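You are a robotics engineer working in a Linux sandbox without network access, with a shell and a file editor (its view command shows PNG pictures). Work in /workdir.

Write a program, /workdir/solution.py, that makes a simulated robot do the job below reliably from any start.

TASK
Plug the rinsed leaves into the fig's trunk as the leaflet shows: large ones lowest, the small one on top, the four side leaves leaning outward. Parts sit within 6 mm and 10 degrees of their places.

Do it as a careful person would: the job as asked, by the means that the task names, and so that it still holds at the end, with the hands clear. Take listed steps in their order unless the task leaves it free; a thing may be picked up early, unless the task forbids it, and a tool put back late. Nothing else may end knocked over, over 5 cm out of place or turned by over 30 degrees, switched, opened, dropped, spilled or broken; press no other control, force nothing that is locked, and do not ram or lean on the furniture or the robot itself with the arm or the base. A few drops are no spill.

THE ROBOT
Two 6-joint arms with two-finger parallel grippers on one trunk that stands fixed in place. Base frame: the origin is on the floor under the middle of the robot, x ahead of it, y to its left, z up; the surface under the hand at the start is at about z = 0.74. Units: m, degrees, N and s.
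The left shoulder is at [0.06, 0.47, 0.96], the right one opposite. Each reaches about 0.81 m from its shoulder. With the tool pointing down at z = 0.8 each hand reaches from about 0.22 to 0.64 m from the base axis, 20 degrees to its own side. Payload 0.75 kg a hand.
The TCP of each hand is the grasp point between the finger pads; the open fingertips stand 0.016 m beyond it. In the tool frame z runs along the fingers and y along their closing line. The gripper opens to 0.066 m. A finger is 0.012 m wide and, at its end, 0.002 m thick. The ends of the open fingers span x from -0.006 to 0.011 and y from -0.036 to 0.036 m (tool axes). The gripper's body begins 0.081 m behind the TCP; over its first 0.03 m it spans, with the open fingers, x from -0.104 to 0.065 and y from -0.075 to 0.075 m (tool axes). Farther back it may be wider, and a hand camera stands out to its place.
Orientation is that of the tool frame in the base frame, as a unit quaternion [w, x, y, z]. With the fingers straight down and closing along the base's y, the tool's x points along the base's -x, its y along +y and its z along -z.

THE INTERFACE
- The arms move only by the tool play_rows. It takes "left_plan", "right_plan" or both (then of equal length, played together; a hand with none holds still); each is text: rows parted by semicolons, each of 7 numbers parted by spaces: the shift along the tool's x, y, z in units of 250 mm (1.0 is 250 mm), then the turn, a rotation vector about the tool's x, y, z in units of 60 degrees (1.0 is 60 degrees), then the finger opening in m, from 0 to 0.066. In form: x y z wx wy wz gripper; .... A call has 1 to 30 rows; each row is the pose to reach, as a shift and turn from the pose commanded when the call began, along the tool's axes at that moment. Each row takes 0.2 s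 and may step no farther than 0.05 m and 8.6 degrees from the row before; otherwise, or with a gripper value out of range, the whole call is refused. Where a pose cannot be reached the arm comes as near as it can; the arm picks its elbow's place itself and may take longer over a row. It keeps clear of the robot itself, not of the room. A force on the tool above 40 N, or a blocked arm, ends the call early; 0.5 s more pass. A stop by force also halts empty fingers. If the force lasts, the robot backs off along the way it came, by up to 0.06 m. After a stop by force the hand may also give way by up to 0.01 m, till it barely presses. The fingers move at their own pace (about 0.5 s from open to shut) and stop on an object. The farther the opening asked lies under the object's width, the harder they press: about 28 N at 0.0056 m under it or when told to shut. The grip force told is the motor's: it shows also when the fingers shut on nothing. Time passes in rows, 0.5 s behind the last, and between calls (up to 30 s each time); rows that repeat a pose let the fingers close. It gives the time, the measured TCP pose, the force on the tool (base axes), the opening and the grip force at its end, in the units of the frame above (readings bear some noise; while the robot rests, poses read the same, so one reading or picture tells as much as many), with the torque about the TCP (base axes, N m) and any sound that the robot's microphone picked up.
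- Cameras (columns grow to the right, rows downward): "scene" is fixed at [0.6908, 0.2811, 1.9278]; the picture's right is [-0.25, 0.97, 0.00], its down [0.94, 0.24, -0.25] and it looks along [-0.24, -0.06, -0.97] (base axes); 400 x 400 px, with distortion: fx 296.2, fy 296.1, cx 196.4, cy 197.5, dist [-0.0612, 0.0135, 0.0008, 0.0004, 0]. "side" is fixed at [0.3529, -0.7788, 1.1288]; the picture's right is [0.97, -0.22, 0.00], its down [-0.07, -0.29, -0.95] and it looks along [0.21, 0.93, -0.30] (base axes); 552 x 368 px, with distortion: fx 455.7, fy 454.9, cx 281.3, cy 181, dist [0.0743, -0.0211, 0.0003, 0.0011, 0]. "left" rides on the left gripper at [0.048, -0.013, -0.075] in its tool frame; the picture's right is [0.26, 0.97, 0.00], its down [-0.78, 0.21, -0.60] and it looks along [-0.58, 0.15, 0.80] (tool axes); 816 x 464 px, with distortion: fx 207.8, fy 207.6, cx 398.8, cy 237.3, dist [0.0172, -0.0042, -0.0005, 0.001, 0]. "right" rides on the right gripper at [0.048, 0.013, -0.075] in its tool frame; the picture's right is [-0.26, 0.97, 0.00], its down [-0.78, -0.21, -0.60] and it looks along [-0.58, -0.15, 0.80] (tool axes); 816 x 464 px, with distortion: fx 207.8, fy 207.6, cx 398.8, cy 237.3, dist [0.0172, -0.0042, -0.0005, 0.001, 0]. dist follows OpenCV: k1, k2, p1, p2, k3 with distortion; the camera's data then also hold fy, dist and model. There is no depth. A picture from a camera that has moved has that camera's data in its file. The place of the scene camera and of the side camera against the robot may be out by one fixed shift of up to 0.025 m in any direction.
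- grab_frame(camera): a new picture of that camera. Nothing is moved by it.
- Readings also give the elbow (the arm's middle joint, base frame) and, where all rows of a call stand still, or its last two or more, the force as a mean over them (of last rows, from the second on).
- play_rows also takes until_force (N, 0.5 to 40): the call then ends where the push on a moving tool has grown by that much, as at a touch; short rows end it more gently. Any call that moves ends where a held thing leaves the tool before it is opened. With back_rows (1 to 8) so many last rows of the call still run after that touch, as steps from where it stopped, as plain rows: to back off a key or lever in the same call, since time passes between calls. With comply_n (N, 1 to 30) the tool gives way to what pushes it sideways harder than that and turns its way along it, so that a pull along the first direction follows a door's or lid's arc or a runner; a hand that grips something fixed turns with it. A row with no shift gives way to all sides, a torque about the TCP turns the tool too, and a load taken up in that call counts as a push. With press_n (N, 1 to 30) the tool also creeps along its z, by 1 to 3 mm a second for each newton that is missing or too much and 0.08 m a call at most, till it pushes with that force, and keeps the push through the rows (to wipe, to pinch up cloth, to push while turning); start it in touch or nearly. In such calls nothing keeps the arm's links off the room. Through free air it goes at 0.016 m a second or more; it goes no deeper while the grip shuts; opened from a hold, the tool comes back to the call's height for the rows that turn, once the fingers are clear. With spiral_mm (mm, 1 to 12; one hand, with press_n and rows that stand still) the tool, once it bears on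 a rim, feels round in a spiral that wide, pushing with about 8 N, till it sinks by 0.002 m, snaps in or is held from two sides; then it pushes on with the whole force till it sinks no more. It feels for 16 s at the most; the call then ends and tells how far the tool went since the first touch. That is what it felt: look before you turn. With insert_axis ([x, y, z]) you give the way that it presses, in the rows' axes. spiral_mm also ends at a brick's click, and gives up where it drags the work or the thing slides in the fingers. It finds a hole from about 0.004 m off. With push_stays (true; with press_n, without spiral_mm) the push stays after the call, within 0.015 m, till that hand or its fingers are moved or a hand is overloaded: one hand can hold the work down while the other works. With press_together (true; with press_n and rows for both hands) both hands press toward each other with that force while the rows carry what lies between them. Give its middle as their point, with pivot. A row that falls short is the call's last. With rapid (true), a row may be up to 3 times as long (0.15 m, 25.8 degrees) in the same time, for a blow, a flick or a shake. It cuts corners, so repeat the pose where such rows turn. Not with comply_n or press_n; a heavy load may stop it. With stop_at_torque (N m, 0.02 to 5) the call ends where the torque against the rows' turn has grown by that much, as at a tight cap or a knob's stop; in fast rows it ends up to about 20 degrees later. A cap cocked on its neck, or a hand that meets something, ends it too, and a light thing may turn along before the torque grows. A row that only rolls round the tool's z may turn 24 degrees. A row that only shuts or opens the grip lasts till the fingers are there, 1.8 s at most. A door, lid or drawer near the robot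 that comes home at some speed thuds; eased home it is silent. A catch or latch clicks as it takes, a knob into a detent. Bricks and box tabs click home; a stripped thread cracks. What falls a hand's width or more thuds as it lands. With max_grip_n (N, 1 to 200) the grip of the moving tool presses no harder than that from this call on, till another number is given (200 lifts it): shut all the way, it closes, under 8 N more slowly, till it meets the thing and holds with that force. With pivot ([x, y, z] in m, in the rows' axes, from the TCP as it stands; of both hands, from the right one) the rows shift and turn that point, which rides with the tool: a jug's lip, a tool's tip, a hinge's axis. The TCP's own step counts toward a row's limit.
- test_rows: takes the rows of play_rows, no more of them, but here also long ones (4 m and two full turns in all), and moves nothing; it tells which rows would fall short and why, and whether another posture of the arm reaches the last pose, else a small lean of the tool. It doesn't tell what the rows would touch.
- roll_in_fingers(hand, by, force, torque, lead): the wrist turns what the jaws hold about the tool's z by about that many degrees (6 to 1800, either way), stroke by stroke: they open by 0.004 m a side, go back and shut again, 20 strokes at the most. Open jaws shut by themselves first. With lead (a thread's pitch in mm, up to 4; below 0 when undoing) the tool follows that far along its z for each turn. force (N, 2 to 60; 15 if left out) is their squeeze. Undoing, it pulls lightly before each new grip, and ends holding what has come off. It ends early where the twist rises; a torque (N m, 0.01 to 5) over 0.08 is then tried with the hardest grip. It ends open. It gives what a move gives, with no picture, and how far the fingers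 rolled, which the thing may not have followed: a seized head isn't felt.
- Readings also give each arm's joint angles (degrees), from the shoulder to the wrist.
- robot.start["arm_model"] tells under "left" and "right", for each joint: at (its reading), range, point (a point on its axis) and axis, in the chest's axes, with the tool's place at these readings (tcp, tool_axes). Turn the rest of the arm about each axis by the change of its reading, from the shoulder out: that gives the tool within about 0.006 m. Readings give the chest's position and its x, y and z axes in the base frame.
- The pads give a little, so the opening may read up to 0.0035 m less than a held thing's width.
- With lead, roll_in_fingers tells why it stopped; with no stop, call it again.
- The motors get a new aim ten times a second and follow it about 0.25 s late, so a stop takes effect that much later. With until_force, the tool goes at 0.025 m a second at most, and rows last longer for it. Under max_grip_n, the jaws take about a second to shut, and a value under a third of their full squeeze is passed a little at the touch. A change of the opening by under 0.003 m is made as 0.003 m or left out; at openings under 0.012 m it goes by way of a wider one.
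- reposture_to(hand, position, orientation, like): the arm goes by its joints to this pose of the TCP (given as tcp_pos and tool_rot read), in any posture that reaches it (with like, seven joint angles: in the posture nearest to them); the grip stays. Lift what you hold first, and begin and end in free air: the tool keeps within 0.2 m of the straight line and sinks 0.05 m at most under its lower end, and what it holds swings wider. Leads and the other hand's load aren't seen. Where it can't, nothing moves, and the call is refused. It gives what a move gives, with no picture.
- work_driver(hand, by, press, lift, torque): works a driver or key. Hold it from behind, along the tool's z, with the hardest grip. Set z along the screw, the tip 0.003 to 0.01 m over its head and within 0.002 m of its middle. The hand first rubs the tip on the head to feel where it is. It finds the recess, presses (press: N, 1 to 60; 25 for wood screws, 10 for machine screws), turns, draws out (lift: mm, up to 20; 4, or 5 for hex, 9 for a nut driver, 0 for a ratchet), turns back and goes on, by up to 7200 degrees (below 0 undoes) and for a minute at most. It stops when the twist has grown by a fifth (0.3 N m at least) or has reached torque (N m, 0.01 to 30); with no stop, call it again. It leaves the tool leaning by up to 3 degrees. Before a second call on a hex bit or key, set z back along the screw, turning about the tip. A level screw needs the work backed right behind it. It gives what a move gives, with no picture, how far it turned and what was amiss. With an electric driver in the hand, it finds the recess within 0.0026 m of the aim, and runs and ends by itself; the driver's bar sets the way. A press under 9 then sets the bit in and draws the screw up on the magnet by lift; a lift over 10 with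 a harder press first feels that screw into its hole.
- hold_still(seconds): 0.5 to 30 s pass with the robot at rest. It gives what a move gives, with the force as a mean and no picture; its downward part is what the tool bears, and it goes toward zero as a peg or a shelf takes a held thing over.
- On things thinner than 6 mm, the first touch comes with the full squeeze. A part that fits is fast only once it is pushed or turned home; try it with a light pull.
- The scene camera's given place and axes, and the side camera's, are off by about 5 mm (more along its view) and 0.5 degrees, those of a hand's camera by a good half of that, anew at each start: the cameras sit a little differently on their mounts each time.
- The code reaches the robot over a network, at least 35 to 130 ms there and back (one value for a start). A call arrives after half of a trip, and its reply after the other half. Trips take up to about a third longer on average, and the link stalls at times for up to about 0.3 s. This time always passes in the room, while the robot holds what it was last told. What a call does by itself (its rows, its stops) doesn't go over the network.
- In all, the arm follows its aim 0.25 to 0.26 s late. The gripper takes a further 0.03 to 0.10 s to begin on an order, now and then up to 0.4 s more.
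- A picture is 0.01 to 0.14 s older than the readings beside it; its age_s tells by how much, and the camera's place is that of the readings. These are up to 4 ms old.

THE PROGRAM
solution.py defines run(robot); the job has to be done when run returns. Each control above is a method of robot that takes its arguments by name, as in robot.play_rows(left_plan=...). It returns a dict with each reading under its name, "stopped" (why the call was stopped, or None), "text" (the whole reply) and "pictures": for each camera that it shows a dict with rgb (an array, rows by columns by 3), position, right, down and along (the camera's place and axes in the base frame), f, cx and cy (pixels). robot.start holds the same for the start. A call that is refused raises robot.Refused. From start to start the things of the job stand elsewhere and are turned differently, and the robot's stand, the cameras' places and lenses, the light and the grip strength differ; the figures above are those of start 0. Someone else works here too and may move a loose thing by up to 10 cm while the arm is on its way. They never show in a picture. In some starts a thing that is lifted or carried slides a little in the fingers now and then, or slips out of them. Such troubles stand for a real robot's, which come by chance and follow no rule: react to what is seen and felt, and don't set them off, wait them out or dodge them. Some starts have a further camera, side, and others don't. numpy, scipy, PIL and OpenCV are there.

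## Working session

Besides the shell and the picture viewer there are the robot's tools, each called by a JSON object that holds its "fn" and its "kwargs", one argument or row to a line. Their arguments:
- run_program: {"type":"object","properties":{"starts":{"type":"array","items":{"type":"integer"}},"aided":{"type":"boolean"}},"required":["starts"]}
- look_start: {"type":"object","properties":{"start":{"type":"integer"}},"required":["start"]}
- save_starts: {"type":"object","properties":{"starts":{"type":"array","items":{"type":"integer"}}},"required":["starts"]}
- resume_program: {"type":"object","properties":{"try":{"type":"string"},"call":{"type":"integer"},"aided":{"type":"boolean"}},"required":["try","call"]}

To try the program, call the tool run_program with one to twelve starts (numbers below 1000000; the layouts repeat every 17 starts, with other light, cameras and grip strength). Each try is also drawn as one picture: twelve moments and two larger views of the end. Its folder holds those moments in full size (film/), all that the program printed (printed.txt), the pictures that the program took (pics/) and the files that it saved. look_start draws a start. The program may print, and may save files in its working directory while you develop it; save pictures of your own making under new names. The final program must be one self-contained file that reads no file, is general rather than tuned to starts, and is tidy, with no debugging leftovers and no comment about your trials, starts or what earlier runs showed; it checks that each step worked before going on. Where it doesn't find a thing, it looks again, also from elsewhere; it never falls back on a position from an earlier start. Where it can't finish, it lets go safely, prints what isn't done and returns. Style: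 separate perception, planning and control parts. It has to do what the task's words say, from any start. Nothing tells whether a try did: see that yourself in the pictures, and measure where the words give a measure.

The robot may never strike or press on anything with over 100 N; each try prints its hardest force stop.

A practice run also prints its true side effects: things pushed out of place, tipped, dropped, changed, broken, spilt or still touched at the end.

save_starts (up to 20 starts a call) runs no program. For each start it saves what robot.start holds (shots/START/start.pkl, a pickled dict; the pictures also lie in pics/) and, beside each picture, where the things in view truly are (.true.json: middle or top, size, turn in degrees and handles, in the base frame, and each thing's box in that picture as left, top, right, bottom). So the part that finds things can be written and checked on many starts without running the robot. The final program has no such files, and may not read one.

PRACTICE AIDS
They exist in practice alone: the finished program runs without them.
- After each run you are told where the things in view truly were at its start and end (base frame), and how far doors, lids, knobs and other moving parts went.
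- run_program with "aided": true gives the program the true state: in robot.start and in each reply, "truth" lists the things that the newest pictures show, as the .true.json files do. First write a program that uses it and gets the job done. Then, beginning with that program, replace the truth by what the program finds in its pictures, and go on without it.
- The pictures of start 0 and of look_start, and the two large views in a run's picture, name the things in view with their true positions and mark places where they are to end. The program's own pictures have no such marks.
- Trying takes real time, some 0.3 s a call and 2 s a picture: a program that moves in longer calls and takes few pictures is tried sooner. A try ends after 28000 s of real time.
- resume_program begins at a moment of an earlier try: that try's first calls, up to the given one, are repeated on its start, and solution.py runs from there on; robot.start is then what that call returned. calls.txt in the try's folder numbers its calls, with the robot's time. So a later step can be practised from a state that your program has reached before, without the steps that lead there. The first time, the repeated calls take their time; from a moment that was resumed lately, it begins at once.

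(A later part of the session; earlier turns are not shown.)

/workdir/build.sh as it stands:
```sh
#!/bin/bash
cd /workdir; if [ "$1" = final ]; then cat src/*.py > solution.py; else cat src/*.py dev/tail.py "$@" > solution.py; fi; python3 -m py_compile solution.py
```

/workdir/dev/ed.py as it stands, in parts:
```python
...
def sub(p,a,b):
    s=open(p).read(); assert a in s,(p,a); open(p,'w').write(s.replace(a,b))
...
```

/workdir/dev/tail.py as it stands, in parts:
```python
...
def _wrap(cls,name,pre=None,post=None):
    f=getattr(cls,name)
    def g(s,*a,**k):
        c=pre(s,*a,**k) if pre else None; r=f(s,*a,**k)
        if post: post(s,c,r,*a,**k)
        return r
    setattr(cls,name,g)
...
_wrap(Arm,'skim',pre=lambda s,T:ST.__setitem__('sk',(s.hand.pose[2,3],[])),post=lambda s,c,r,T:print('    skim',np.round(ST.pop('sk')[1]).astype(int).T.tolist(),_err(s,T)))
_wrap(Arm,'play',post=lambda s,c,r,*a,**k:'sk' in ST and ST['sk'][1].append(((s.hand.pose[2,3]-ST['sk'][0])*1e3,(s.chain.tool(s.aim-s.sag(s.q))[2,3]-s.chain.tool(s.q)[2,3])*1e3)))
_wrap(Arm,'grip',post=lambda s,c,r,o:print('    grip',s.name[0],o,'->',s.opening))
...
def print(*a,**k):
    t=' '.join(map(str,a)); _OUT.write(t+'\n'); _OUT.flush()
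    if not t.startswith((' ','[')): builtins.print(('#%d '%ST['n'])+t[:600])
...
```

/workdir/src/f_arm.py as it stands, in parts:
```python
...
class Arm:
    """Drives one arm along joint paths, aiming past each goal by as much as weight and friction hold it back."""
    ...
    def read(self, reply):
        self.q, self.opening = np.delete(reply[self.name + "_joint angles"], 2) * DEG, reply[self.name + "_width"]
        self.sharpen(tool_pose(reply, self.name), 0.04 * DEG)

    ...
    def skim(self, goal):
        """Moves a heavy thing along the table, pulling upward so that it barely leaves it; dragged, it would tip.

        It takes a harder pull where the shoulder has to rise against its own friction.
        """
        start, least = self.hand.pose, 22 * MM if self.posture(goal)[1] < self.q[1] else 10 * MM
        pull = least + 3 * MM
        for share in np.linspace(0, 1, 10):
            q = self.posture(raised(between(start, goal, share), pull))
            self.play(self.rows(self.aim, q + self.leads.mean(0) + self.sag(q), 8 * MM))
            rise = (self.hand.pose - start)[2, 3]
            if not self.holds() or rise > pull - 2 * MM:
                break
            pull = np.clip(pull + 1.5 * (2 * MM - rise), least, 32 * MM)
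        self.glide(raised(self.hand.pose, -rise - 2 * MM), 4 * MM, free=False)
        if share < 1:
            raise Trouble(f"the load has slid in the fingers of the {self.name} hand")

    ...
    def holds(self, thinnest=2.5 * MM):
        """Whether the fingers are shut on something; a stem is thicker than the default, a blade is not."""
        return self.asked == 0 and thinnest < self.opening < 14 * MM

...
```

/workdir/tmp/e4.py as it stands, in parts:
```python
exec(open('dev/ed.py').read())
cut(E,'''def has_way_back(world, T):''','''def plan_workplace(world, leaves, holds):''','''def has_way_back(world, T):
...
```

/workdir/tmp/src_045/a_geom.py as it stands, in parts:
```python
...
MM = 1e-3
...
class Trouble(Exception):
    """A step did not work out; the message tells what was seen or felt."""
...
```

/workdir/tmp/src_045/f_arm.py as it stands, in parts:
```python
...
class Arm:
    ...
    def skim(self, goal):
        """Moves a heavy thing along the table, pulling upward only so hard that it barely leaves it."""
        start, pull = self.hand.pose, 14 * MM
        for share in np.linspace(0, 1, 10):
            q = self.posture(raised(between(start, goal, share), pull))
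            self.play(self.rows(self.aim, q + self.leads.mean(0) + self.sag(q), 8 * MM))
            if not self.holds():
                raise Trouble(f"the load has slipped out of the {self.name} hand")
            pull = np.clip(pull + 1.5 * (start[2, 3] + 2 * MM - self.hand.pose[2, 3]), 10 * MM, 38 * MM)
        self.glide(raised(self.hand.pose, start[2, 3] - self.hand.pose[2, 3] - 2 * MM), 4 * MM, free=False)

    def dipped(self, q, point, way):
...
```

{"fn": "run_program", "kwargs": {
  "starts": [139,173,122,154,142,116,103,140,141,143,144,145],
  "aided": true
}}

```text
start 139: the program ran to its end; ended at 177 s after 124 calls; force stops 0; side effects: none; picture: runs/051_start139/film.png
truly, at the start (base frame, m): potted fig trunk middle [0.611, -0.035, 0.829], turned -116.0 degrees; medium fig leaf middle [0.594, 0.34, 0.8], turned -31.0 degrees; small fig leaf middle [0.52, 0.262, 0.801], turned -31.0 degrees; large fig leaf middle [0.503, 0.15, 0.795], turned -31.0 degrees; large fig leaf middle [0.571, -0.225, 0.795], turned 24.0 degrees; medium fig leaf middle [0.596, -0.329, 0.8], turned 24.0 degrees
truly, at the end (base frame, m): potted fig trunk middle [0.615, -0.038, 0.829], turned -116.0 degrees; medium fig leaf middle [0.594, 0.34, 0.8], turned -31.0 degrees; small fig leaf middle [0.52, 0.262, 0.801], turned -31.0 degrees; large fig leaf middle [0.503, 0.15, 0.795], turned -31.0 degrees; large fig leaf middle [0.571, -0.225, 0.795], turned 24.0 degrees; medium fig leaf middle [0.596, -0.329, 0.8], turned 24.0 degrees; drying block middle [0.508, 0.27, 0.751], turned -121.0 degrees; drying block middle [0.54, -0.297, 0.751], turned -66.0 degrees
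#10 SK l h 0 1 1 1 1 2 2 2 2 3 | eff 24 26 28 29 30 30 30 30 29 29 | tilt 0
#15 SK l h 0 4 2 1 1 2 2 0 3 1 | eff 12 11 9 10 11 11 11 13 12 12 | tilt 1
#21 SK l h 1 1 1 1 1 1 1 1 1 1 | eff 24 25 27 29 30 30 30 30 30 30 | tilt 0
#26 SK l h 0 5 2 1 3 2 1 3 2 3 | eff 13 11 9 11 10 10 11 11 11 10 | tilt 0
#27 undone ['large leaf of the long block', 'large leaf of the short block', 'medium leaf of the long block', 'medium leaf of the short block', 'small leaf of the long block'] back True [1. 0.] END calls 124 pics 27 t 176.8 real 370 cpu 33

start 173: the program ran to its end; ended at 177 s after 119 calls; force stops 0; side effects: none; picture: runs/051_start173/film.png
truly, at the start (base frame, m): potted fig trunk middle [0.611, -0.035, 0.829], turned -116.0 degrees; medium fig leaf middle [0.594, 0.34, 0.8], turned -31.0 degrees; small fig leaf middle [0.52, 0.262, 0.801], turned -31.0 degrees; large fig leaf middle [0.503, 0.15, 0.795], turned -31.0 degrees; large fig leaf middle [0.571, -0.225, 0.795], turned 24.0 degrees; medium fig leaf middle [0.596, -0.329, 0.8], turned 24.0 degrees; drying block middle [0.508, 0.27, 0.751], turned -121.0 degrees
truly, at the end (base frame, m): potted fig trunk middle [0.616, -0.039, 0.829], turned -116.0 degrees; medium fig leaf middle [0.594, 0.34, 0.8], turned -31.0 degrees; small fig leaf middle [0.52, 0.262, 0.801], turned -31.0 degrees; large fig leaf middle [0.503, 0.15, 0.795], turned -31.0 degrees; large fig leaf middle [0.571, -0.225, 0.795], turned 24.0 degrees; medium fig leaf middle [0.596, -0.329, 0.8], turned 24.0 degrees; drying block middle [0.508, 0.27, 0.751], turned -121.0 degrees; drying block middle [0.54, -0.297, 0.751], turned -66.0 degrees
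#9 SK l h 0 1 1 2 2 2 2 2 3 2 | eff 23 25 27 28 28 28 28 27 27 26 | tilt 0
#14 SK l h 0 6 1 1 2 1 3 2 1 1 | eff 13 10 9 11 11 12 11 11 11 12 | tilt 0
#20 SK l h 1 1 1 1 1 2 1 2 2 2 | eff 24 25 27 28 29 30 30 30 30 30 | tilt 1
#25 SK l h 0 7 1 2 2 1 2 3 1 3 | eff 13 9 9 10 10 11 11 10 11 10 | tilt 0
#26 undone ['large leaf of the long block', 'large leaf of the short block', 'medium leaf of the long block', 'medium leaf of the short block', 'small leaf of the long block'] back True [2. 0.] END calls 119 pics 26 t 177.1 real 347 cpu 35

start 122: the program ran to its end; ended at 177 s after 127 calls; force stops 0; side effects: none; picture: runs/051_start122/film.png
truly, at the start (base frame, m): potted fig trunk middle [0.611, -0.035, 0.829], turned -116.0 degrees; medium fig leaf middle [0.594, 0.341, 0.8], turned -31.0 degrees; small fig leaf middle [0.52, 0.262, 0.801], turned -31.0 degrees; large fig leaf middle [0.503, 0.15, 0.795], turned -31.0 degrees; large fig leaf middle [0.571, -0.225, 0.795], turned 24.0 degrees; medium fig leaf middle [0.596, -0.329, 0.8], turned 24.0 degrees; drying block middle [0.54, -0.297, 0.751], turned -66.0 degrees
truly, at the end (base frame, m): potted fig trunk middle [0.592, -0.022, 0.829], turned -118.0 degrees; medium fig leaf middle [0.594, 0.341, 0.8], turned -31.0 degrees; small fig leaf middle [0.52, 0.262, 0.801], turned -31.0 degrees; large fig leaf middle [0.503, 0.15, 0.795], turned -31.0 degrees; large fig leaf middle [0.571, -0.225, 0.795], turned 24.0 degrees; medium fig leaf middle [0.596, -0.329, 0.8], turned 24.0 degrees; drying block middle [0.508, 0.27, 0.751], turned -121.0 degrees; drying block middle [0.54, -0.297, 0.751], turned -66.0 degrees
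#11 SK l h 0 1 1 2 2 2 2 2 2 3 | eff 23 25 26 27 28 28 28 28 28 27 | tilt 0
#16 SK l h 0 1 3 4 1 1 2 4 1 2 | eff 12 14 13 10 10 11 12 10 11 11 | tilt 2
#22 SK l h 1 1 1 1 1 1 1 2 2 2 | eff 24 26 28 30 30 31 30 30 30 30 | tilt 1
#28 SK l h 0 1 2 4 5 1 2 2 2 2 | eff 13 15 16 14 10 9 10 10 11 11 | tilt 2
#29 undone ['large leaf of the long block', 'large leaf of the short block', 'medium leaf of the long block', 'medium leaf of the short block', 'small leaf of the long block'] back True [25.  1.] END calls 127 pics 29 t 176.8 real 347 cpu 34

start 154: the program ran to its end; ended at 203 s after 144 calls; force stops 0; side effects: none; picture: runs/051_start154/film.png
truly, at the start (base frame, m): potted fig trunk middle [0.585, -0.07, 0.829], turned -76.0 degrees; medium fig leaf middle [0.498, 0.267, 0.8], turned 18.0 degrees; small fig leaf middle [0.508, 0.16, 0.801], turned 18.0 degrees; large fig leaf middle [0.582, 0.073, 0.795], turned 18.0 degrees; large fig leaf middle [0.479, -0.225, 0.795], turned 20.0 degrees; medium fig leaf middle [0.494, -0.331, 0.8], turned 20.0 degrees; drying block middle [0.442, -0.294, 0.751], turned -70.0 degrees; drying block middle [0.494, 0.156, 0.751], turned -72.0 degrees
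truly, at the end (base frame, m): potted fig trunk middle [0.595, -0.082, 0.829], turned -75.0 degrees; medium fig leaf middle [0.498, 0.267, 0.8], turned 18.0 degrees; small fig leaf middle [0.508, 0.16, 0.801], turned 18.0 degrees; large fig leaf middle [0.582, 0.073, 0.795], turned 18.0 degrees; large fig leaf middle [0.479, -0.225, 0.795], turned 20.0 degrees; medium fig leaf middle [0.494, -0.331, 0.8], turned 20.0 degrees; drying block middle [0.442, -0.294, 0.751], turned -70.0 degrees; drying block middle [0.494, 0.156, 0.751], turned -72.0 degrees
#11 SK r h 0 0 0 -1 -1 -1 -1 -2 -2 -3 | eff 24 27 30 32 32 33 33 33 34 34 | tilt 0
#18 SK r h 0 1 7 1 2 1 3 2 2 2 | eff 13 15 10 9 10 10 10 9 9 8 | tilt 0
#24 SK r h 1 0 0 0 0 0 0 -1 -1 -1 | eff 24 27 29 32 32 32 32 33 33 33 | tilt 0
#31 SK r h 0 1 1 1 2 4 6 2 2 2 | eff 13 15 17 18 19 17 12 11 11 10 | tilt 1
#32 undone ['large leaf of the long block', 'large leaf of the short block', 'medium leaf of the long block', 'medium leaf of the short block', 'small leaf of the long block'] back True [15.  0.] END calls 144 pics 32 t 203.0 real 364 cpu 32

start 142: the program ran to its end; ended at 179 s after 128 calls; force stops 0; side effects: none; picture: runs/051_start142/film.png
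truly, at the start (base frame, m): potted fig trunk middle [0.582, -0.028, 0.829], turned -66.0 degrees; medium fig leaf middle [0.513, 0.351, 0.8], turned 18.0 degrees; small fig leaf middle [0.524, 0.244, 0.801], turned 18.0 degrees; large fig leaf middle [0.598, 0.158, 0.795], turned 18.0 degrees; large fig leaf middle [0.546, -0.189, 0.795], turned -27.0 degrees; medium fig leaf middle [0.479, -0.273, 0.8], turned -27.0 degrees; drying block middle [0.47, -0.209, 0.751], turned -117.0 degrees
truly, at the end (base frame, m): potted fig trunk middle [0.575, -0.036, 0.829], turned -66.0 degrees; medium fig leaf middle [0.513, 0.351, 0.8], turned 18.0 degrees; small fig leaf middle [0.524, 0.244, 0.801], turned 18.0 degrees; large fig leaf middle [0.598, 0.158, 0.795], turned 18.0 degrees; large fig leaf middle [0.546, -0.189, 0.795], turned -27.0 degrees; medium fig leaf middle [0.479, -0.273, 0.8], turned -27.0 degrees; drying block middle [0.47, -0.209, 0.751], turned -117.0 degrees; drying block middle [0.51, 0.24, 0.751], turned -72.0 degrees
#11 SK l h 0 0 0 0 0 0 0 0 0 -1 | eff 24 27 30 32 32 32 32 32 32 32 | tilt 1
#16 SK l h 0 0 1 4 7 1 1 1 2 2 | eff 13 16 18 16 11 10 11 12 12 11 | tilt 1
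#23 SK l h 0 0 0 0 0 0 0 1 0 1 | eff 25 28 30 32 32 32 32 31 31 31 | tilt 0
#28 SK l h 0 1 1 1 8 1 1 6 6 6 | eff 13 15 17 19 14 12 13 9 5 5 | tilt 1
#29 undone ['large leaf of the long block', 'large leaf of the short block', 'medium leaf of the long block', 'medium leaf of the short block', 'small leaf of the long block'] back True [12.  0.] END calls 128 pics 29 t 178.9 real 378 cpu 34

start 116: the program ran to its end; ended at 175 s after 119 calls; force stops 0; side effects: none; picture: runs/051_start116/film.png
truly, at the start (base frame, m): potted fig trunk middle [0.613, -0.089, 0.829], turned -113.0 degrees; medium fig leaf middle [0.455, 0.26, 0.8], turned 25.0 degrees; small fig leaf middle [0.479, 0.155, 0.801], turned 25.0 degrees; large fig leaf middle [0.563, 0.078, 0.795], turned 25.0 degrees; large fig leaf middle [0.604, -0.287, 0.795], turned -25.0 degrees; medium fig leaf middle [0.541, -0.373, 0.8], turned -25.0 degrees; drying block middle [0.466, 0.149, 0.751], turned -65.0 degrees; drying block middle [0.529, -0.31, 0.751], turned -115.0 degrees
truly, at the end (base frame, m): potted fig trunk middle [0.618, -0.092, 0.829], turned -113.0 degrees; medium fig leaf middle [0.455, 0.26, 0.8], turned 25.0 degrees; small fig leaf middle [0.479, 0.155, 0.801], turned 25.0 degrees; large fig leaf middle [0.563, 0.078, 0.795], turned 25.0 degrees; large fig leaf middle [0.604, -0.287, 0.795], turned -25.0 degrees; medium fig leaf middle [0.541, -0.373, 0.8], turned -25.0 degrees; drying block middle [0.466, 0.149, 0.751], turned -65.0 degrees; drying block middle [0.529, -0.31, 0.751], turned -115.0 degrees
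#9 SK r h 0 1 1 2 3 3 2 2 9 14 | eff 24 26 27 27 26 25 25 25 18 8 | tilt 1
#14 SK r h 0 1 2 2 5 3 3 3 3 2 | eff 13 15 15 15 12 10 8 8 8 8 | tilt 2
#19 SK r h 1 1 2 2 2 1 1 7 17 14 | eff 24 26 27 27 28 28 29 25 8 8 | tilt 1
#24 SK r h 0 1 2 3 3 4 4 3 3 3 | eff 13 14 15 14 12 10 7 7 7 7 | tilt 3
#25 undone ['large leaf of the long block', 'large leaf of the short block', 'medium leaf of the long block', 'medium leaf of the short block', 'small leaf of the long block'] back True [6. 1.] END calls 119 pics 25 t 175.4 real 373 cpu 33

start 103: the program ran to its end; ended at 188 s after 132 calls; force stops 0; side effects: none; picture: runs/051_start103/film.png
truly, at the start (base frame, m): potted fig trunk middle [0.585, -0.07, 0.829], turned -76.0 degrees; medium fig leaf middle [0.498, 0.267, 0.8], turned 18.0 degrees; small fig leaf middle [0.508, 0.16, 0.801], turned 18.0 degrees; large fig leaf middle [0.582, 0.073, 0.795], turned 18.0 degrees; large fig leaf middle [0.479, -0.225, 0.795], turned 20.0 degrees; medium fig leaf middle [0.494, -0.331, 0.8], turned 20.0 degrees; drying block middle [0.494, 0.156, 0.751], turned -72.0 degrees; drying block middle [0.442, -0.294, 0.751], turned -70.0 degrees
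truly, at the end (base frame, m): potted fig trunk middle [0.591, -0.062, 0.829], turned -74.0 degrees; medium fig leaf middle [0.498, 0.267, 0.8], turned 18.0 degrees; small fig leaf middle [0.508, 0.16, 0.801], turned 18.0 degrees; large fig leaf middle [0.582, 0.073, 0.795], turned 18.0 degrees; large fig leaf middle [0.479, -0.225, 0.795], turned 20.0 degrees; medium fig leaf middle [0.494, -0.331, 0.8], turned 20.0 degrees; drying block middle [0.442, -0.294, 0.751], turned -70.0 degrees; drying block middle [0.494, 0.156, 0.751], turned -72.0 degrees
#10 SK r h 0 0 -1 -2 -3 -4 -5 4 18 1 | eff 12 15 20 25 33 36 37 27 10 9 | tilt 3
#17 SK r h 0 1 2 2 3 4 4 8 10 11 | eff 25 27 27 27 25 23 21 14 12 11 | tilt 1
#23 SK l h 0 1 3 4 5 6 7 8 8 9 | eff 24 25 25 23 20 15 14 13 12 12 | tilt 0
#29 SK r h 1 1 1 2 2 2 2 2 8 12 | eff 24 26 27 28 28 29 29 29 24 10 | tilt 2
#30 undone ['large leaf of the long block', 'large leaf of the short block', 'medium leaf of the long block', 'medium leaf of the short block', 'small leaf of the long block'] back True [6. 0.] END calls 132 pics 30 t 188.4 real 361 cpu 30

start 140: the program ran to its end; ended at 188 s after 134 calls; force stops 0; side effects: none; picture: runs/051_start140/film.png
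truly, at the start (base frame, m): potted fig trunk middle [0.605, -0.067, 0.829], turned -124.0 degrees; medium fig leaf middle [0.534, 0.294, 0.8], turned -10.0 degrees; small fig leaf middle [0.494, 0.194, 0.801], turned -10.0 degrees; large fig leaf middle [0.52, 0.083, 0.795], turned -10.0 degrees; large fig leaf middle [0.564, -0.269, 0.795], turned -28.0 degrees; medium fig leaf middle [0.496, -0.352, 0.8], turned -28.0 degrees; drying block middle [0.488, -0.288, 0.751], turned -118.0 degrees
truly, at the end (base frame, m): potted fig trunk middle [0.604, -0.045, 0.829], turned -124.0 degrees; medium fig leaf middle [0.534, 0.294, 0.8], turned -10.0 degrees; small fig leaf middle [0.494, 0.194, 0.801], turned -10.0 degrees; large fig leaf middle [0.52, 0.083, 0.795], turned -10.0 degrees; large fig leaf middle [0.564, -0.269, 0.795], turned -28.0 degrees; medium fig leaf middle [0.496, -0.352, 0.8], turned -28.0 degrees; drying block middle [0.48, 0.196, 0.751], turned -100.0 degrees; drying block middle [0.488, -0.288, 0.751], turned -118.0 degrees
#11 SK r h 0 1 1 1 1 1 0 3 2 4 | eff 24 26 28 30 31 31 31 28 28 26 | tilt 1
#16 SK r h 0 6 1 3 1 2 2 1 2 2 | eff 13 11 10 10 10 10 10 10 11 10 | tilt 1
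#23 SK r h 0 1 1 1 1 1 1 1 1 1 | eff 25 27 29 31 31 31 31 31 31 31 | tilt 0
#29 SK r h 0 1 9 2 2 1 2 1 4 2 | eff 14 15 9 10 10 10 11 11 10 9 | tilt 1
#30 undone ['large leaf of the long block', 'large leaf of the short block', 'medium leaf of the long block', 'medium leaf of the short block', 'small leaf of the long block'] back True [19.  2.] END calls 134 pics 30 t 187.7 real 362 cpu 32

start 141: the program ran to its end; ended at 174 s after 125 calls; force stops 0; side effects: none; picture: runs/051_start141/film.png
truly, at the start (base frame, m): potted fig trunk middle [0.622, -0.096, 0.829], turned -90.0 degrees; medium fig leaf middle [0.449, 0.302, 0.8], turned 16.0 degrees; small fig leaf middle [0.456, 0.195, 0.801], turned 16.0 degrees; large fig leaf middle [0.527, 0.106, 0.795], turned 16.0 degrees; large fig leaf middle [0.495, -0.252, 0.795], turned -1.0 degrees; medium fig leaf middle [0.472, -0.357, 0.8], turned -1.0 degrees; drying block middle [0.442, 0.191, 0.751], turned -74.0 degrees; drying block middle [0.436, -0.304, 0.751], turned -91.0 degrees
truly, at the end (base frame, m): potted fig trunk middle [0.616, -0.101, 0.829], turned -90.0 degrees; medium fig leaf middle [0.449, 0.302, 0.8], turned 16.0 degrees; small fig leaf middle [0.456, 0.195, 0.801], turned 16.0 degrees; large fig leaf middle [0.527, 0.106, 0.795], turned 16.0 degrees; large fig leaf middle [0.495, -0.252, 0.795], turned -1.0 degrees; medium fig leaf middle [0.472, -0.357, 0.8], turned -1.0 degrees; drying block middle [0.442, 0.191, 0.751], turned -74.0 degrees; drying block middle [0.436, -0.304, 0.751], turned -91.0 degrees
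#10 SK r h 0 1 1 1 1 2 2 2 3 14 | eff 24 26 27 28 29 29 29 29 28 15 | tilt 0
#16 SK r h 0 1 1 1 1 2 11 1 2 1 | eff 12 14 16 17 19 19 10 8 8 9 | tilt 0
#21 SK r h 0 1 1 1 1 1 2 2 2 2 | eff 25 27 29 30 30 31 30 30 30 30 | tilt 1
#27 SK r h 0 1 1 7 1 1 3 2 2 1 | eff 12 14 15 10 8 9 9 8 7 8 | tilt 1
#28 undone ['large leaf of the long block', 'large leaf of the short block', 'medium leaf of the long block', 'medium leaf of the short block', 'small leaf of the long block'] back True [12.  0.] END calls 125 pics 28 t 173.6 real 351 cpu 31

start 143: the program ran to its end; ended at 196 s after 138 calls; force stops 0; side effects: none; picture: runs/051_start143/film.png
truly, at the start (base frame, m): potted fig trunk middle [0.606, -0.098, 0.829], turned -114.0 degrees; medium fig leaf middle [0.52, 0.344, 0.8], turned 21.0 degrees; small fig leaf middle [0.536, 0.238, 0.801], turned 21.0 degrees; large fig leaf middle [0.615, 0.156, 0.795], turned 21.0 degrees; large fig leaf middle [0.58, -0.29, 0.795], turned -31.0 degrees; medium fig leaf middle [0.509, -0.37, 0.8], turned -31.0 degrees; drying block middle [0.503, -0.305, 0.751], turned -121.0 degrees; drying block middle [0.523, 0.233, 0.751], turned -69.0 degrees
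truly, at the end (base frame, m): potted fig trunk middle [0.622, -0.096, 0.829], turned -112.0 degrees; medium fig leaf middle [0.52, 0.344, 0.8], turned 21.0 degrees; small fig leaf middle [0.536, 0.238, 0.801], turned 21.0 degrees; large fig leaf middle [0.615, 0.156, 0.795], turned 21.0 degrees; large fig leaf middle [0.58, -0.29, 0.795], turned -31.0 degrees; medium fig leaf middle [0.509, -0.37, 0.8], turned -31.0 degrees; drying block middle [0.503, -0.305, 0.751], turned -121.0 degrees; drying block middle [0.523, 0.233, 0.751], turned -69.0 degrees
#9 SK r h 0 1 2 2 3 3 3 4 13 12 | eff 24 26 27 27 26 25 23 21 9 9 | tilt 1
#16 SK r h 0 0 0 0 1 5 9 0 4 1 | eff 11 14 17 19 21 19 11 10 8 8 | tilt 1
#21 SK r h 0 0 1 1 1 1 1 1 1 1 | eff 23 26 28 30 30 30 30 30 30 30 | tilt 2
#28 SK r h 0 1 7 1 2 1 3 2 3 1 | eff 13 14 10 9 10 11 10 10 8 8 | tilt 0
#29 undone ['large leaf of the long block', 'large leaf of the short block', 'medium leaf of the long block', 'medium leaf of the short block', 'small leaf of the long block'] back True [15.  1.] END calls 138 pics 29 t 195.8 real 394 cpu 34

start 144: the program ran to its end; ended at 190 s after 143 calls; force stops 0; side effects: none; picture: runs/051_start144/film.png
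truly, at the start (base frame, m): potted fig trunk middle [0.62, -0.049, 0.829], turned -123.0 degrees; medium fig leaf middle [0.431, 0.319, 0.8], turned 5.0 degrees; small fig leaf middle [0.417, 0.212, 0.801], turned 5.0 degrees; large fig leaf middle [0.471, 0.112, 0.795], turned 5.0 degrees; large fig leaf middle [0.545, -0.227, 0.795], turned -26.0 degrees; medium fig leaf middle [0.48, -0.312, 0.8], turned -26.0 degrees; drying block middle [0.403, 0.211, 0.751], turned -85.0 degrees; drying block middle [0.47, -0.248, 0.751], turned -116.0 degrees
truly, at the end (base frame, m): potted fig trunk middle [0.611, -0.047, 0.829], turned -124.0 degrees; medium fig leaf middle [0.431, 0.319, 0.8], turned 5.0 degrees; small fig leaf middle [0.417, 0.212, 0.801], turned 5.0 degrees; large fig leaf middle [0.471, 0.112, 0.795], turned 5.0 degrees; large fig leaf middle [0.545, -0.227, 0.795], turned -26.0 degrees; medium fig leaf middle [0.48, -0.312, 0.8], turned -26.0 degrees; drying block middle [0.403, 0.211, 0.751], turned -85.0 degrees; drying block middle [0.47, -0.248, 0.751], turned -116.0 degrees
#11 SK r h 1 1 1 0 1 0 0 1 2 3 | eff 24 26 28 30 31 31 31 31 29 29 | tilt 0
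#18 SK r h 0 4 3 1 3 2 2 2 2 1 | eff 12 11 9 10 10 9 9 9 9 10 | tilt 0
#24 SK r h 0 0 1 1 1 1 1 2 2 6 | eff 24 26 29 31 31 30 30 30 29 26 | tilt 1
#31 SK r h 0 0 1 1 5 7 1 3 1 1 | eff 13 15 17 19 17 10 9 9 9 10 | tilt 2
#32 undone ['large leaf of the long block', 'large leaf of the short block', 'medium leaf of the long block', 'medium leaf of the short block', 'small leaf of the long block'] back True [11.  1.] END calls 143 pics 32 t 190.2 real 379 cpu 30

start 145: the program ran to its end; ended at 182 s after 135 calls; force stops 0; side effects: none; picture: runs/051_start145/film.png
truly, at the start (base frame, m): potted fig trunk middle [0.604, -0.066, 0.829], turned -108.0 degrees; medium fig leaf middle [0.517, 0.358, 0.8], turned 31.0 degrees; small fig leaf middle [0.551, 0.256, 0.801], turned 31.0 degrees; large fig leaf middle [0.643, 0.188, 0.795], turned 31.0 degrees; large fig leaf middle [0.588, -0.317, 0.795], turned 36.0 degrees; medium fig leaf middle [0.632, -0.414, 0.8], turned 36.0 degrees; drying block middle [0.539, 0.248, 0.751], turned -59.0 degrees
truly, at the end (base frame, m): potted fig trunk middle [0.594, -0.07, 0.829], turned -108.0 degrees; medium fig leaf middle [0.517, 0.358, 0.8], turned 31.0 degrees; small fig leaf middle [0.551, 0.256, 0.801], turned 31.0 degrees; large fig leaf middle [0.643, 0.188, 0.795], turned 31.0 degrees; large fig leaf middle [0.588, -0.317, 0.795], turned 36.0 degrees; medium fig leaf middle [0.632, -0.414, 0.8], turned 36.0 degrees; drying block middle [0.539, 0.248, 0.751], turned -59.0 degrees
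#10 SK r h 0 1 1 1 1 2 2 3 4 3 | eff 24 26 28 30 30 30 29 29 27 25 | tilt 1
#17 SK r h 0 5 1 2 1 4 2 2 2 3 | eff 13 10 10 10 11 10 9 9 10 9 | tilt 0
#23 SK r h 0 1 1 1 2 2 3 3 16 11 | eff 25 27 28 29 29 29 28 27 13 10 | tilt 1
#30 SK r h 0 0 1 1 1 1 10 3 2 3 | eff 12 15 17 19 20 22 15 10 10 8 | tilt 0
#31 undone ['large leaf of the long block', 'large leaf of the short block', 'medium leaf of the long block', 'medium leaf of the short block', 'small leaf of the long block'] back True [13.  0.] END calls 135 pics 31 t 182.0 real 370 cpu 35
```

```bash
cd /workdir && python - <<'E'
exec(open('dev/ed.py').read())
sub(F,'''            rise = (self.hand.pose - start)[2, 3]
            if not self.holds() or rise > pull - 2 * MM:
                break
''','''            if not self.holds():
                raise Trouble(f"the load has slipped out of the {self.name} hand")
            if (rise := (self.hand.pose - start)[2, 3]) > pull - 2 * MM:
                break
''')
sub('dev/tail.py',"_wrap(Arm,'play',","""_sk0=Arm.skim
def _sk1(s,T):
    try: _sk0(s,T)
    except Trouble: print('SKIM FAILED',np.round(ST.pop('sk')[1]).astype(int).T.tolist()); raise
Arm.skim=_sk1
_wrap(Arm,'play',""")
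E
./build.sh; sed -n '/def skim/,/def dipped/p' src/f_arm.py; awk 'length>120' src/*.py; cp -r src tmp/src_052
```

```text
    def skim(self, goal):
        """Moves a heavy thing along the table, pulling upward so that it barely leaves it; dragged, it would tip.

        It takes a harder pull where the shoulder has to rise against its own friction.
        """
        start, least = self.hand.pose, 22 * MM if self.posture(goal)[1] < self.q[1] else 10 * MM
        pull = least + 3 * MM
        for share in np.linspace(0, 1, 10):
            q = self.posture(raised(between(start, goal, share), pull))
            self.play(self.rows(self.aim, q + self.leads.mean(0) + self.sag(q), 8 * MM))
            if not self.holds():
                raise Trouble(f"the load has slipped out of the {self.name} hand")
            if (rise := (self.hand.pose - start)[2, 3]) > pull - 2 * MM:
                break
            pull = np.clip(pull + 1.5 * (2 * MM - rise), least, 32 * MM)
        self.glide(raised(self.hand.pose, -rise - 2 * MM), 4 * MM, free=False)
        if share < 1:
            raise Trouble(f"the load has slid in the fingers of the {self.name} hand")

    def dipped(self, q, point, way):
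```

{"fn": "run_program", "kwargs": {
  "starts": [175,176,177,178,179,180,181,182,183,184,185,190]
}}

```text
start 175: the program ran to its end; ended at 728 s after 497 calls; force stops 0; side effects: none; picture: runs/052_start175/film.png
truly, at the start (base frame, m): potted fig trunk middle [0.622, -0.096, 0.829], turned -90.0 degrees; medium fig leaf middle [0.449, 0.302, 0.8], turned 16.0 degrees; small fig leaf middle [0.456, 0.195, 0.801], turned 16.0 degrees; large fig leaf middle [0.527, 0.106, 0.795], turned 16.0 degrees; large fig leaf middle [0.495, -0.252, 0.795], turned -1.0 degrees; medium fig leaf middle [0.472, -0.357, 0.8], turned -1.0 degrees; drying block middle [0.442, 0.191, 0.751], turned -74.0 degrees; drying block middle [0.436, -0.304, 0.751], turned -91.0 degrees
truly, at the end (base frame, m): potted fig trunk middle [0.62, -0.1, 0.829], turned -93.0 degrees; medium fig leaf middle [0.685, -0.106, 0.923], turned -3.0 degrees; small fig leaf middle [0.634, -0.102, 0.957], turned -3.0 degrees; large fig leaf middle [0.623, -0.014, 0.891], turned 87.0 degrees; large fig leaf middle [0.615, -0.187, 0.891], turned -93.0 degrees; medium fig leaf middle [0.554, -0.096, 0.923], turned 177.0 degrees; drying block middle [0.442, 0.192, 0.751], turned -74.0 degrees; drying block middle [0.436, -0.304, 0.751], turned -91.0 degrees
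#226 undone [] back True [5. 1.] END calls 497 pics 226 t 728.3 real 1240 cpu 125

start 176: the program ran to its end; ended at 844 s after 565 calls; force stops 0; side effects: none; picture: runs/052_start176/film.png
truly, at the start (base frame, m): potted fig trunk middle [0.582, -0.028, 0.829], turned -66.0 degrees; medium fig leaf middle [0.513, 0.351, 0.8], turned 18.0 degrees; small fig leaf middle [0.524, 0.244, 0.801], turned 18.0 degrees; large fig leaf middle [0.598, 0.158, 0.795], turned 18.0 degrees; large fig leaf middle [0.546, -0.189, 0.795], turned -27.0 degrees; medium fig leaf middle [0.479, -0.273, 0.8], turned -27.0 degrees; drying block middle [0.47, -0.209, 0.751], turned -117.0 degrees
truly, at the end (base frame, m): potted fig trunk middle [0.579, -0.034, 0.829], turned -66.0 degrees; medium fig leaf middle [0.639, -0.007, 0.923], turned 24.0 degrees; small fig leaf middle [0.592, -0.028, 0.957], turned 24.0 degrees; large fig leaf middle [0.542, 0.044, 0.891], turned 114.0 degrees; large fig leaf middle [0.615, -0.113, 0.891], turned -66.0 degrees; medium fig leaf middle [0.519, -0.061, 0.923], turned -156.0 degrees; drying block middle [0.47, -0.208, 0.751], turned -117.0 degrees; drying block middle [0.509, 0.242, 0.751], turned -72.0 degrees
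#249 undone [] back True [7. 0.] END calls 565 pics 249 t 844.0 real 1370 cpu 128

start 177: the program ran to its end; ended at 910 s after 596 calls; force stops 0; side effects: none; picture: runs/052_start177/film.png
truly, at the start (base frame, m): potted fig trunk middle [0.606, -0.098, 0.829], turned -114.0 degrees; medium fig leaf middle [0.519, 0.344, 0.8], turned 21.0 degrees; small fig leaf middle [0.536, 0.238, 0.801], turned 21.0 degrees; large fig leaf middle [0.615, 0.156, 0.795], turned 21.0 degrees; large fig leaf middle [0.58, -0.29, 0.795], turned -31.0 degrees; medium fig leaf middle [0.509, -0.369, 0.8], turned -31.0 degrees; drying block middle [0.504, -0.305, 0.751], turned -121.0 degrees
truly, at the end (base frame, m): potted fig trunk middle [0.588, -0.081, 0.829], turned -120.0 degrees; medium fig leaf middle [0.53, -0.05, 0.923], turned 150.0 degrees; small fig leaf middle [0.574, -0.075, 0.957], turned 150.0 degrees; large fig leaf middle [0.629, -0.005, 0.891], turned 60.0 degrees; large fig leaf middle [0.543, -0.155, 0.891], turned -120.0 degrees; medium fig leaf middle [0.646, -0.112, 0.923], turned -30.0 degrees; drying block middle [0.502, -0.307, 0.751], turned -120.0 degrees; drying block middle [0.52, 0.237, 0.751], turned -69.0 degrees
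#275 undone [] back True [26.  6.] END calls 596 pics 275 t 910.3 real 1453 cpu 157

start 178: the program ran to its end; ended at 849 s after 563 calls; force stops 0; side effects: none; picture: runs/052_start178/film.png
truly, at the start (base frame, m): potted fig trunk middle [0.62, -0.049, 0.829], turned -123.0 degrees; medium fig leaf middle [0.431, 0.319, 0.8], turned 5.0 degrees; small fig leaf middle [0.417, 0.212, 0.801], turned 5.0 degrees; large fig leaf middle [0.471, 0.112, 0.795], turned 5.0 degrees; large fig leaf middle [0.545, -0.227, 0.795], turned -26.0 degrees; medium fig leaf middle [0.48, -0.312, 0.8], turned -26.0 degrees; drying block middle [0.403, 0.211, 0.751], turned -85.0 degrees; drying block middle [0.47, -0.248, 0.751], turned -116.0 degrees
truly, at the end (base frame, m): potted fig trunk middle [0.618, -0.077, 0.829], turned -130.0 degrees; medium fig leaf middle [0.566, -0.037, 0.923], turned 140.0 degrees; small fig leaf middle [0.607, -0.068, 0.957], turned 140.0 degrees; large fig leaf middle [0.672, -0.009, 0.891], turned 50.0 degrees; large fig leaf middle [0.563, -0.143, 0.891], turned -130.0 degrees; medium fig leaf middle [0.67, -0.117, 0.923], turned -40.0 degrees; drying block middle [0.402, 0.212, 0.751], turned -85.0 degrees; drying block middle [0.469, -0.248, 0.751], turned -116.0 degrees
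#267 undone [] back True [29.  4.] END calls 563 pics 267 t 849.1 real 1413 cpu 136

start 179: the program ran to its end; ended at 909 s after 571 calls; force stops 0; side effects: none; picture: runs/052_start179/film.png
truly, at the start (base frame, m): potted fig trunk middle [0.604, -0.066, 0.829], turned -108.0 degrees; medium fig leaf middle [0.517, 0.358, 0.8], turned 31.0 degrees; small fig leaf middle [0.551, 0.256, 0.801], turned 31.0 degrees; large fig leaf middle [0.643, 0.188, 0.795], turned 31.0 degrees; large fig leaf middle [0.588, -0.317, 0.795], turned 36.0 degrees; medium fig leaf middle [0.632, -0.414, 0.8], turned 36.0 degrees; drying block middle [0.539, 0.248, 0.751], turned -59.0 degrees; drying block middle [0.571, -0.393, 0.751], turned -54.0 degrees
truly, at the end (base frame, m): potted fig trunk middle [0.593, -0.053, 0.829], turned -114.0 degrees; medium fig leaf middle [0.532, -0.028, 0.923], turned 156.0 degrees; small fig leaf middle [0.579, -0.049, 0.957], turned 156.0 degrees; large fig leaf middle [0.63, 0.026, 0.891], turned 66.0 degrees; large fig leaf middle [0.556, -0.131, 0.891], turned -114.0 degrees; medium fig leaf middle [0.654, -0.077, 0.923], turned -24.0 degrees; drying block middle [0.54, 0.251, 0.751], turned -59.0 degrees
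#11 SKIM FAILED [[0, 1, 1, 1, 2, 3, 26], [24, 27, 28, 29, 30, 29, 5]]
#11 Trying again: the right arm was stopped: stopped in row 1 (right hand): the held thing left the tool; the commanded pose is now the measured one.
#249 undone [] back True [18.  7.] END calls 571 pics 249 t 909.2 real 1393 cpu 146

start 180: the program ran to its end; ended at 800 s after 573 calls; force stops 0; side effects: none; picture: runs/052_start180/film.png
truly, at the start (base frame, m): potted fig trunk middle [0.602, -0.083, 0.829], turned -124.0 degrees; medium fig leaf middle [0.493, 0.327, 0.8], turned -14.0 degrees; small fig leaf middle [0.446, 0.23, 0.801], turned -14.0 degrees; large fig leaf middle [0.464, 0.118, 0.795], turned -14.0 degrees; large fig leaf middle [0.538, -0.266, 0.795], turned 7.0 degrees; medium fig leaf middle [0.53, -0.373, 0.8], turned 7.0 degrees; drying block middle [0.432, 0.234, 0.751], turned -104.0 degrees; drying block middle [0.486, -0.325, 0.751], turned -83.0 degrees
truly, at the end (base frame, m): potted fig trunk middle [0.578, -0.066, 0.829], turned -132.0 degrees; medium fig leaf middle [0.528, -0.023, 0.923], turned 138.0 degrees; small fig leaf middle [0.567, -0.056, 0.957], turned 138.0 degrees; large fig leaf middle [0.634, 0.0, 0.891], turned 48.0 degrees; large fig leaf middle [0.52, -0.13, 0.891], turned -132.0 degrees; medium fig leaf middle [0.626, -0.11, 0.923], turned -42.0 degrees; drying block middle [0.433, 0.233, 0.751], turned -104.0 degrees; drying block middle [0.487, -0.325, 0.751], turned -83.0 degrees
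#266 Trying again: the pot is not where it was expected.
#268 undone [] back True [30. 10.] END calls 573 pics 268 t 800.0 real 1356 cpu 139

start 181: the program ran to its end; ended at 790 s after 526 calls; force stops 0; side effects: none; picture: runs/052_start181/film.png
truly, at the start (base frame, m): potted fig trunk middle [0.583, -0.018, 0.829], turned -104.0 degrees; medium fig leaf middle [0.486, 0.242, 0.8], turned -27.0 degrees; small fig leaf middle [0.418, 0.159, 0.801], turned -27.0 degrees; large fig leaf middle [0.411, 0.045, 0.795], turned -27.0 degrees; large fig leaf middle [0.499, -0.191, 0.795], turned -11.0 degrees; medium fig leaf middle [0.458, -0.29, 0.8], turned -11.0 degrees; drying block middle [0.432, -0.231, 0.751], turned -101.0 degrees; drying block middle [0.405, 0.165, 0.751], turned -117.0 degrees
truly, at the end (base frame, m): potted fig trunk middle [0.58, -0.013, 0.829], turned -103.0 degrees; medium fig leaf middle [0.516, 0.001, 0.923], turned 167.0 degrees; small fig leaf middle [0.565, -0.011, 0.957], turned 167.0 degrees; large fig leaf middle [0.6, 0.071, 0.891], turned 77.0 degrees; large fig leaf middle [0.558, -0.097, 0.891], turned -103.0 degrees; medium fig leaf middle [0.644, -0.028, 0.923], turned -13.0 degrees; drying block middle [0.406, 0.165, 0.751], turned -117.0 degrees; drying block middle [0.431, -0.232, 0.751], turned -101.0 degrees
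#232 undone [] back True [5. 0.] END calls 526 pics 232 t 790.4 real 1278 cpu 122

start 182: the program ran to its end; ended at 756 s after 518 calls; force stops 0; side effects: none; picture: runs/052_start182/film.png
truly, at the start (base frame, m): potted fig trunk middle [0.628, -0.093, 0.829], turned -60.0 degrees; medium fig leaf middle [0.518, 0.262, 0.8], turned -6.0 degrees; small fig leaf middle [0.483, 0.16, 0.801], turned -6.0 degrees; large fig leaf middle [0.515, 0.051, 0.795], turned -6.0 degrees; large fig leaf middle [0.48, -0.252, 0.795], turned -33.0 degrees; medium fig leaf middle [0.405, -0.328, 0.8], turned -33.0 degrees; drying block middle [0.403, -0.264, 0.751], turned -123.0 degrees; drying block middle [0.469, 0.162, 0.751], turned -96.0 degrees
truly, at the end (base frame, m): potted fig trunk middle [0.624, -0.098, 0.829], turned -59.0 degrees; medium fig leaf middle [0.681, -0.064, 0.923], turned 31.0 degrees; small fig leaf middle [0.635, -0.088, 0.957], turned 31.0 degrees; large fig leaf middle [0.581, -0.023, 0.891], turned 121.0 degrees; large fig leaf middle [0.669, -0.171, 0.891], turned -59.0 degrees; medium fig leaf middle [0.568, -0.132, 0.923], turned -149.0 degrees; drying block middle [0.402, -0.264, 0.751], turned -123.0 degrees; drying block middle [0.47, 0.162, 0.751], turned -96.0 degrees
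#236 undone [] back True [5. 1.] END calls 518 pics 236 t 756.0 real 1266 cpu 126

start 183: the program ran to its end; ended at 849 s after 573 calls; force stops 0; side effects: none; picture: runs/052_start183/film.png
truly, at the start (base frame, m): potted fig trunk middle [0.642, -0.076, 0.829], turned -97.0 degrees; medium fig leaf middle [0.512, 0.307, 0.8], turned -7.0 degrees; small fig leaf middle [0.475, 0.206, 0.801], turned -7.0 degrees; large fig leaf middle [0.505, 0.096, 0.795], turned -7.0 degrees; large fig leaf middle [0.587, -0.256, 0.795], turned 10.0 degrees; medium fig leaf middle [0.584, -0.363, 0.8], turned 10.0 degrees; drying block middle [0.461, 0.208, 0.751], turned -97.0 degrees; drying block middle [0.538, -0.318, 0.751], turned -80.0 degrees
truly, at the end (base frame, m): potted fig trunk middle [0.632, -0.078, 0.829], turned -90.0 degrees; medium fig leaf middle [0.698, -0.079, 0.923], turned 0.0 degrees; small fig leaf middle [0.647, -0.078, 0.957], turned 0.0 degrees; large fig leaf middle [0.63, 0.009, 0.891], turned 90.0 degrees; large fig leaf middle [0.634, -0.164, 0.891], turned -90.0 degrees; medium fig leaf middle [0.567, -0.077, 0.923], turned 180.0 degrees; drying block middle [0.459, 0.21, 0.751], turned -98.0 degrees; drying block middle [0.538, -0.318, 0.751], turned -80.0 degrees
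#253 undone [] back True [10.  7.] END calls 573 pics 253 t 848.8 real 1348 cpu 131

start 184: the program ran to its end; ended at 754 s after 517 calls; force stops 0; side effects: none; picture: runs/052_start184/film.png
truly, at the start (base frame, m): potted fig trunk middle [0.613, -0.089, 0.829], turned -113.0 degrees; medium fig leaf middle [0.455, 0.26, 0.8], turned 25.0 degrees; small fig leaf middle [0.479, 0.155, 0.801], turned 25.0 degrees; large fig leaf middle [0.563, 0.078, 0.795], turned 25.0 degrees; large fig leaf middle [0.604, -0.287, 0.795], turned -25.0 degrees; medium fig leaf middle [0.541, -0.373, 0.8], turned -25.0 degrees; drying block middle [0.466, 0.149, 0.751], turned -65.0 degrees
truly, at the end (base frame, m): potted fig trunk middle [0.587, -0.075, 0.829], turned -127.0 degrees; medium fig leaf middle [0.534, -0.036, 0.923], turned 143.0 degrees; small fig leaf middle [0.576, -0.066, 0.957], turned 143.0 degrees; large fig leaf middle [0.638, -0.004, 0.891], turned 53.0 degrees; large fig leaf middle [0.537, -0.145, 0.891], turned -127.0 degrees; medium fig leaf middle [0.639, -0.116, 0.923], turned -37.0 degrees; drying block middle [0.464, 0.15, 0.751], turned -65.0 degrees; drying block middle [0.528, -0.311, 0.751], turned -114.0 degrees
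#249 undone [] back True [31. 12.] END calls 517 pics 249 t 754.2 real 1275 cpu 132

start 185: the program ran to its end; ended at 802 s after 549 calls; force stops 0; side effects: none; picture: runs/052_start185/film.png
truly, at the start (base frame, m): potted fig trunk middle [0.614, -0.071, 0.829], turned -116.0 degrees; medium fig leaf middle [0.447, 0.284, 0.8], turned 23.0 degrees; small fig leaf middle [0.466, 0.178, 0.801], turned 23.0 degrees; large fig leaf middle [0.547, 0.098, 0.795], turned 23.0 degrees; large fig leaf middle [0.585, -0.223, 0.795], turned -29.0 degrees; medium fig leaf middle [0.517, -0.305, 0.8], turned -29.0 degrees; drying block middle [0.509, -0.241, 0.751], turned -119.0 degrees; drying block middle [0.453, 0.173, 0.751], turned -67.0 degrees
truly, at the end (base frame, m): potted fig trunk middle [0.589, -0.06, 0.829], turned -121.0 degrees; medium fig leaf middle [0.531, -0.028, 0.923], turned 149.0 degrees; small fig leaf middle [0.576, -0.053, 0.957], turned 149.0 degrees; large fig leaf middle [0.631, 0.015, 0.891], turned 59.0 degrees; large fig leaf middle [0.544, -0.134, 0.891], turned -121.0 degrees; medium fig leaf middle [0.645, -0.094, 0.923], turned -31.0 degrees; drying block middle [0.453, 0.172, 0.751], turned -67.0 degrees; drying block middle [0.509, -0.242, 0.751], turned -119.0 degrees
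#257 undone [] back True [28.  4.] END calls 549 pics 257 t 801.6 real 1350 cpu 129

start 190: the program ran to its end; ended at 798 s after 534 calls; force stops 0; side effects: none; picture: runs/052_start190/film.png
truly, at the start (base frame, m): potted fig trunk middle [0.611, -0.035, 0.829], turned -116.0 degrees; medium fig leaf middle [0.594, 0.34, 0.8], turned -31.0 degrees; small fig leaf middle [0.52, 0.262, 0.801], turned -31.0 degrees; large fig leaf middle [0.503, 0.15, 0.795], turned -31.0 degrees; large fig leaf middle [0.571, -0.225, 0.795], turned 24.0 degrees; medium fig leaf middle [0.596, -0.329, 0.8], turned 24.0 degrees
truly, at the end (base frame, m): potted fig trunk middle [0.597, -0.023, 0.829], turned -117.0 degrees; medium fig leaf middle [0.538, 0.005, 0.924], turned 153.0 degrees; small fig leaf middle [0.583, -0.018, 0.957], turned 153.0 degrees; large fig leaf middle [0.638, 0.054, 0.891], turned 63.0 degrees; large fig leaf middle [0.557, -0.099, 0.891], turned -117.0 degrees; medium fig leaf middle [0.656, -0.051, 0.923], turned -27.0 degrees; drying block middle [0.507, 0.27, 0.751], turned -121.0 degrees; drying block middle [0.54, -0.299, 0.751], turned -66.0 degrees
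#68 Trying again: the right arm was stopped: stopped in row 7 (right hand): the held thing left the tool; the commanded pose is now the measured one.
#240 undone [] back True [17.  2.] END calls 534 pics 240 t 798.2 real 1280 cpu 124
```

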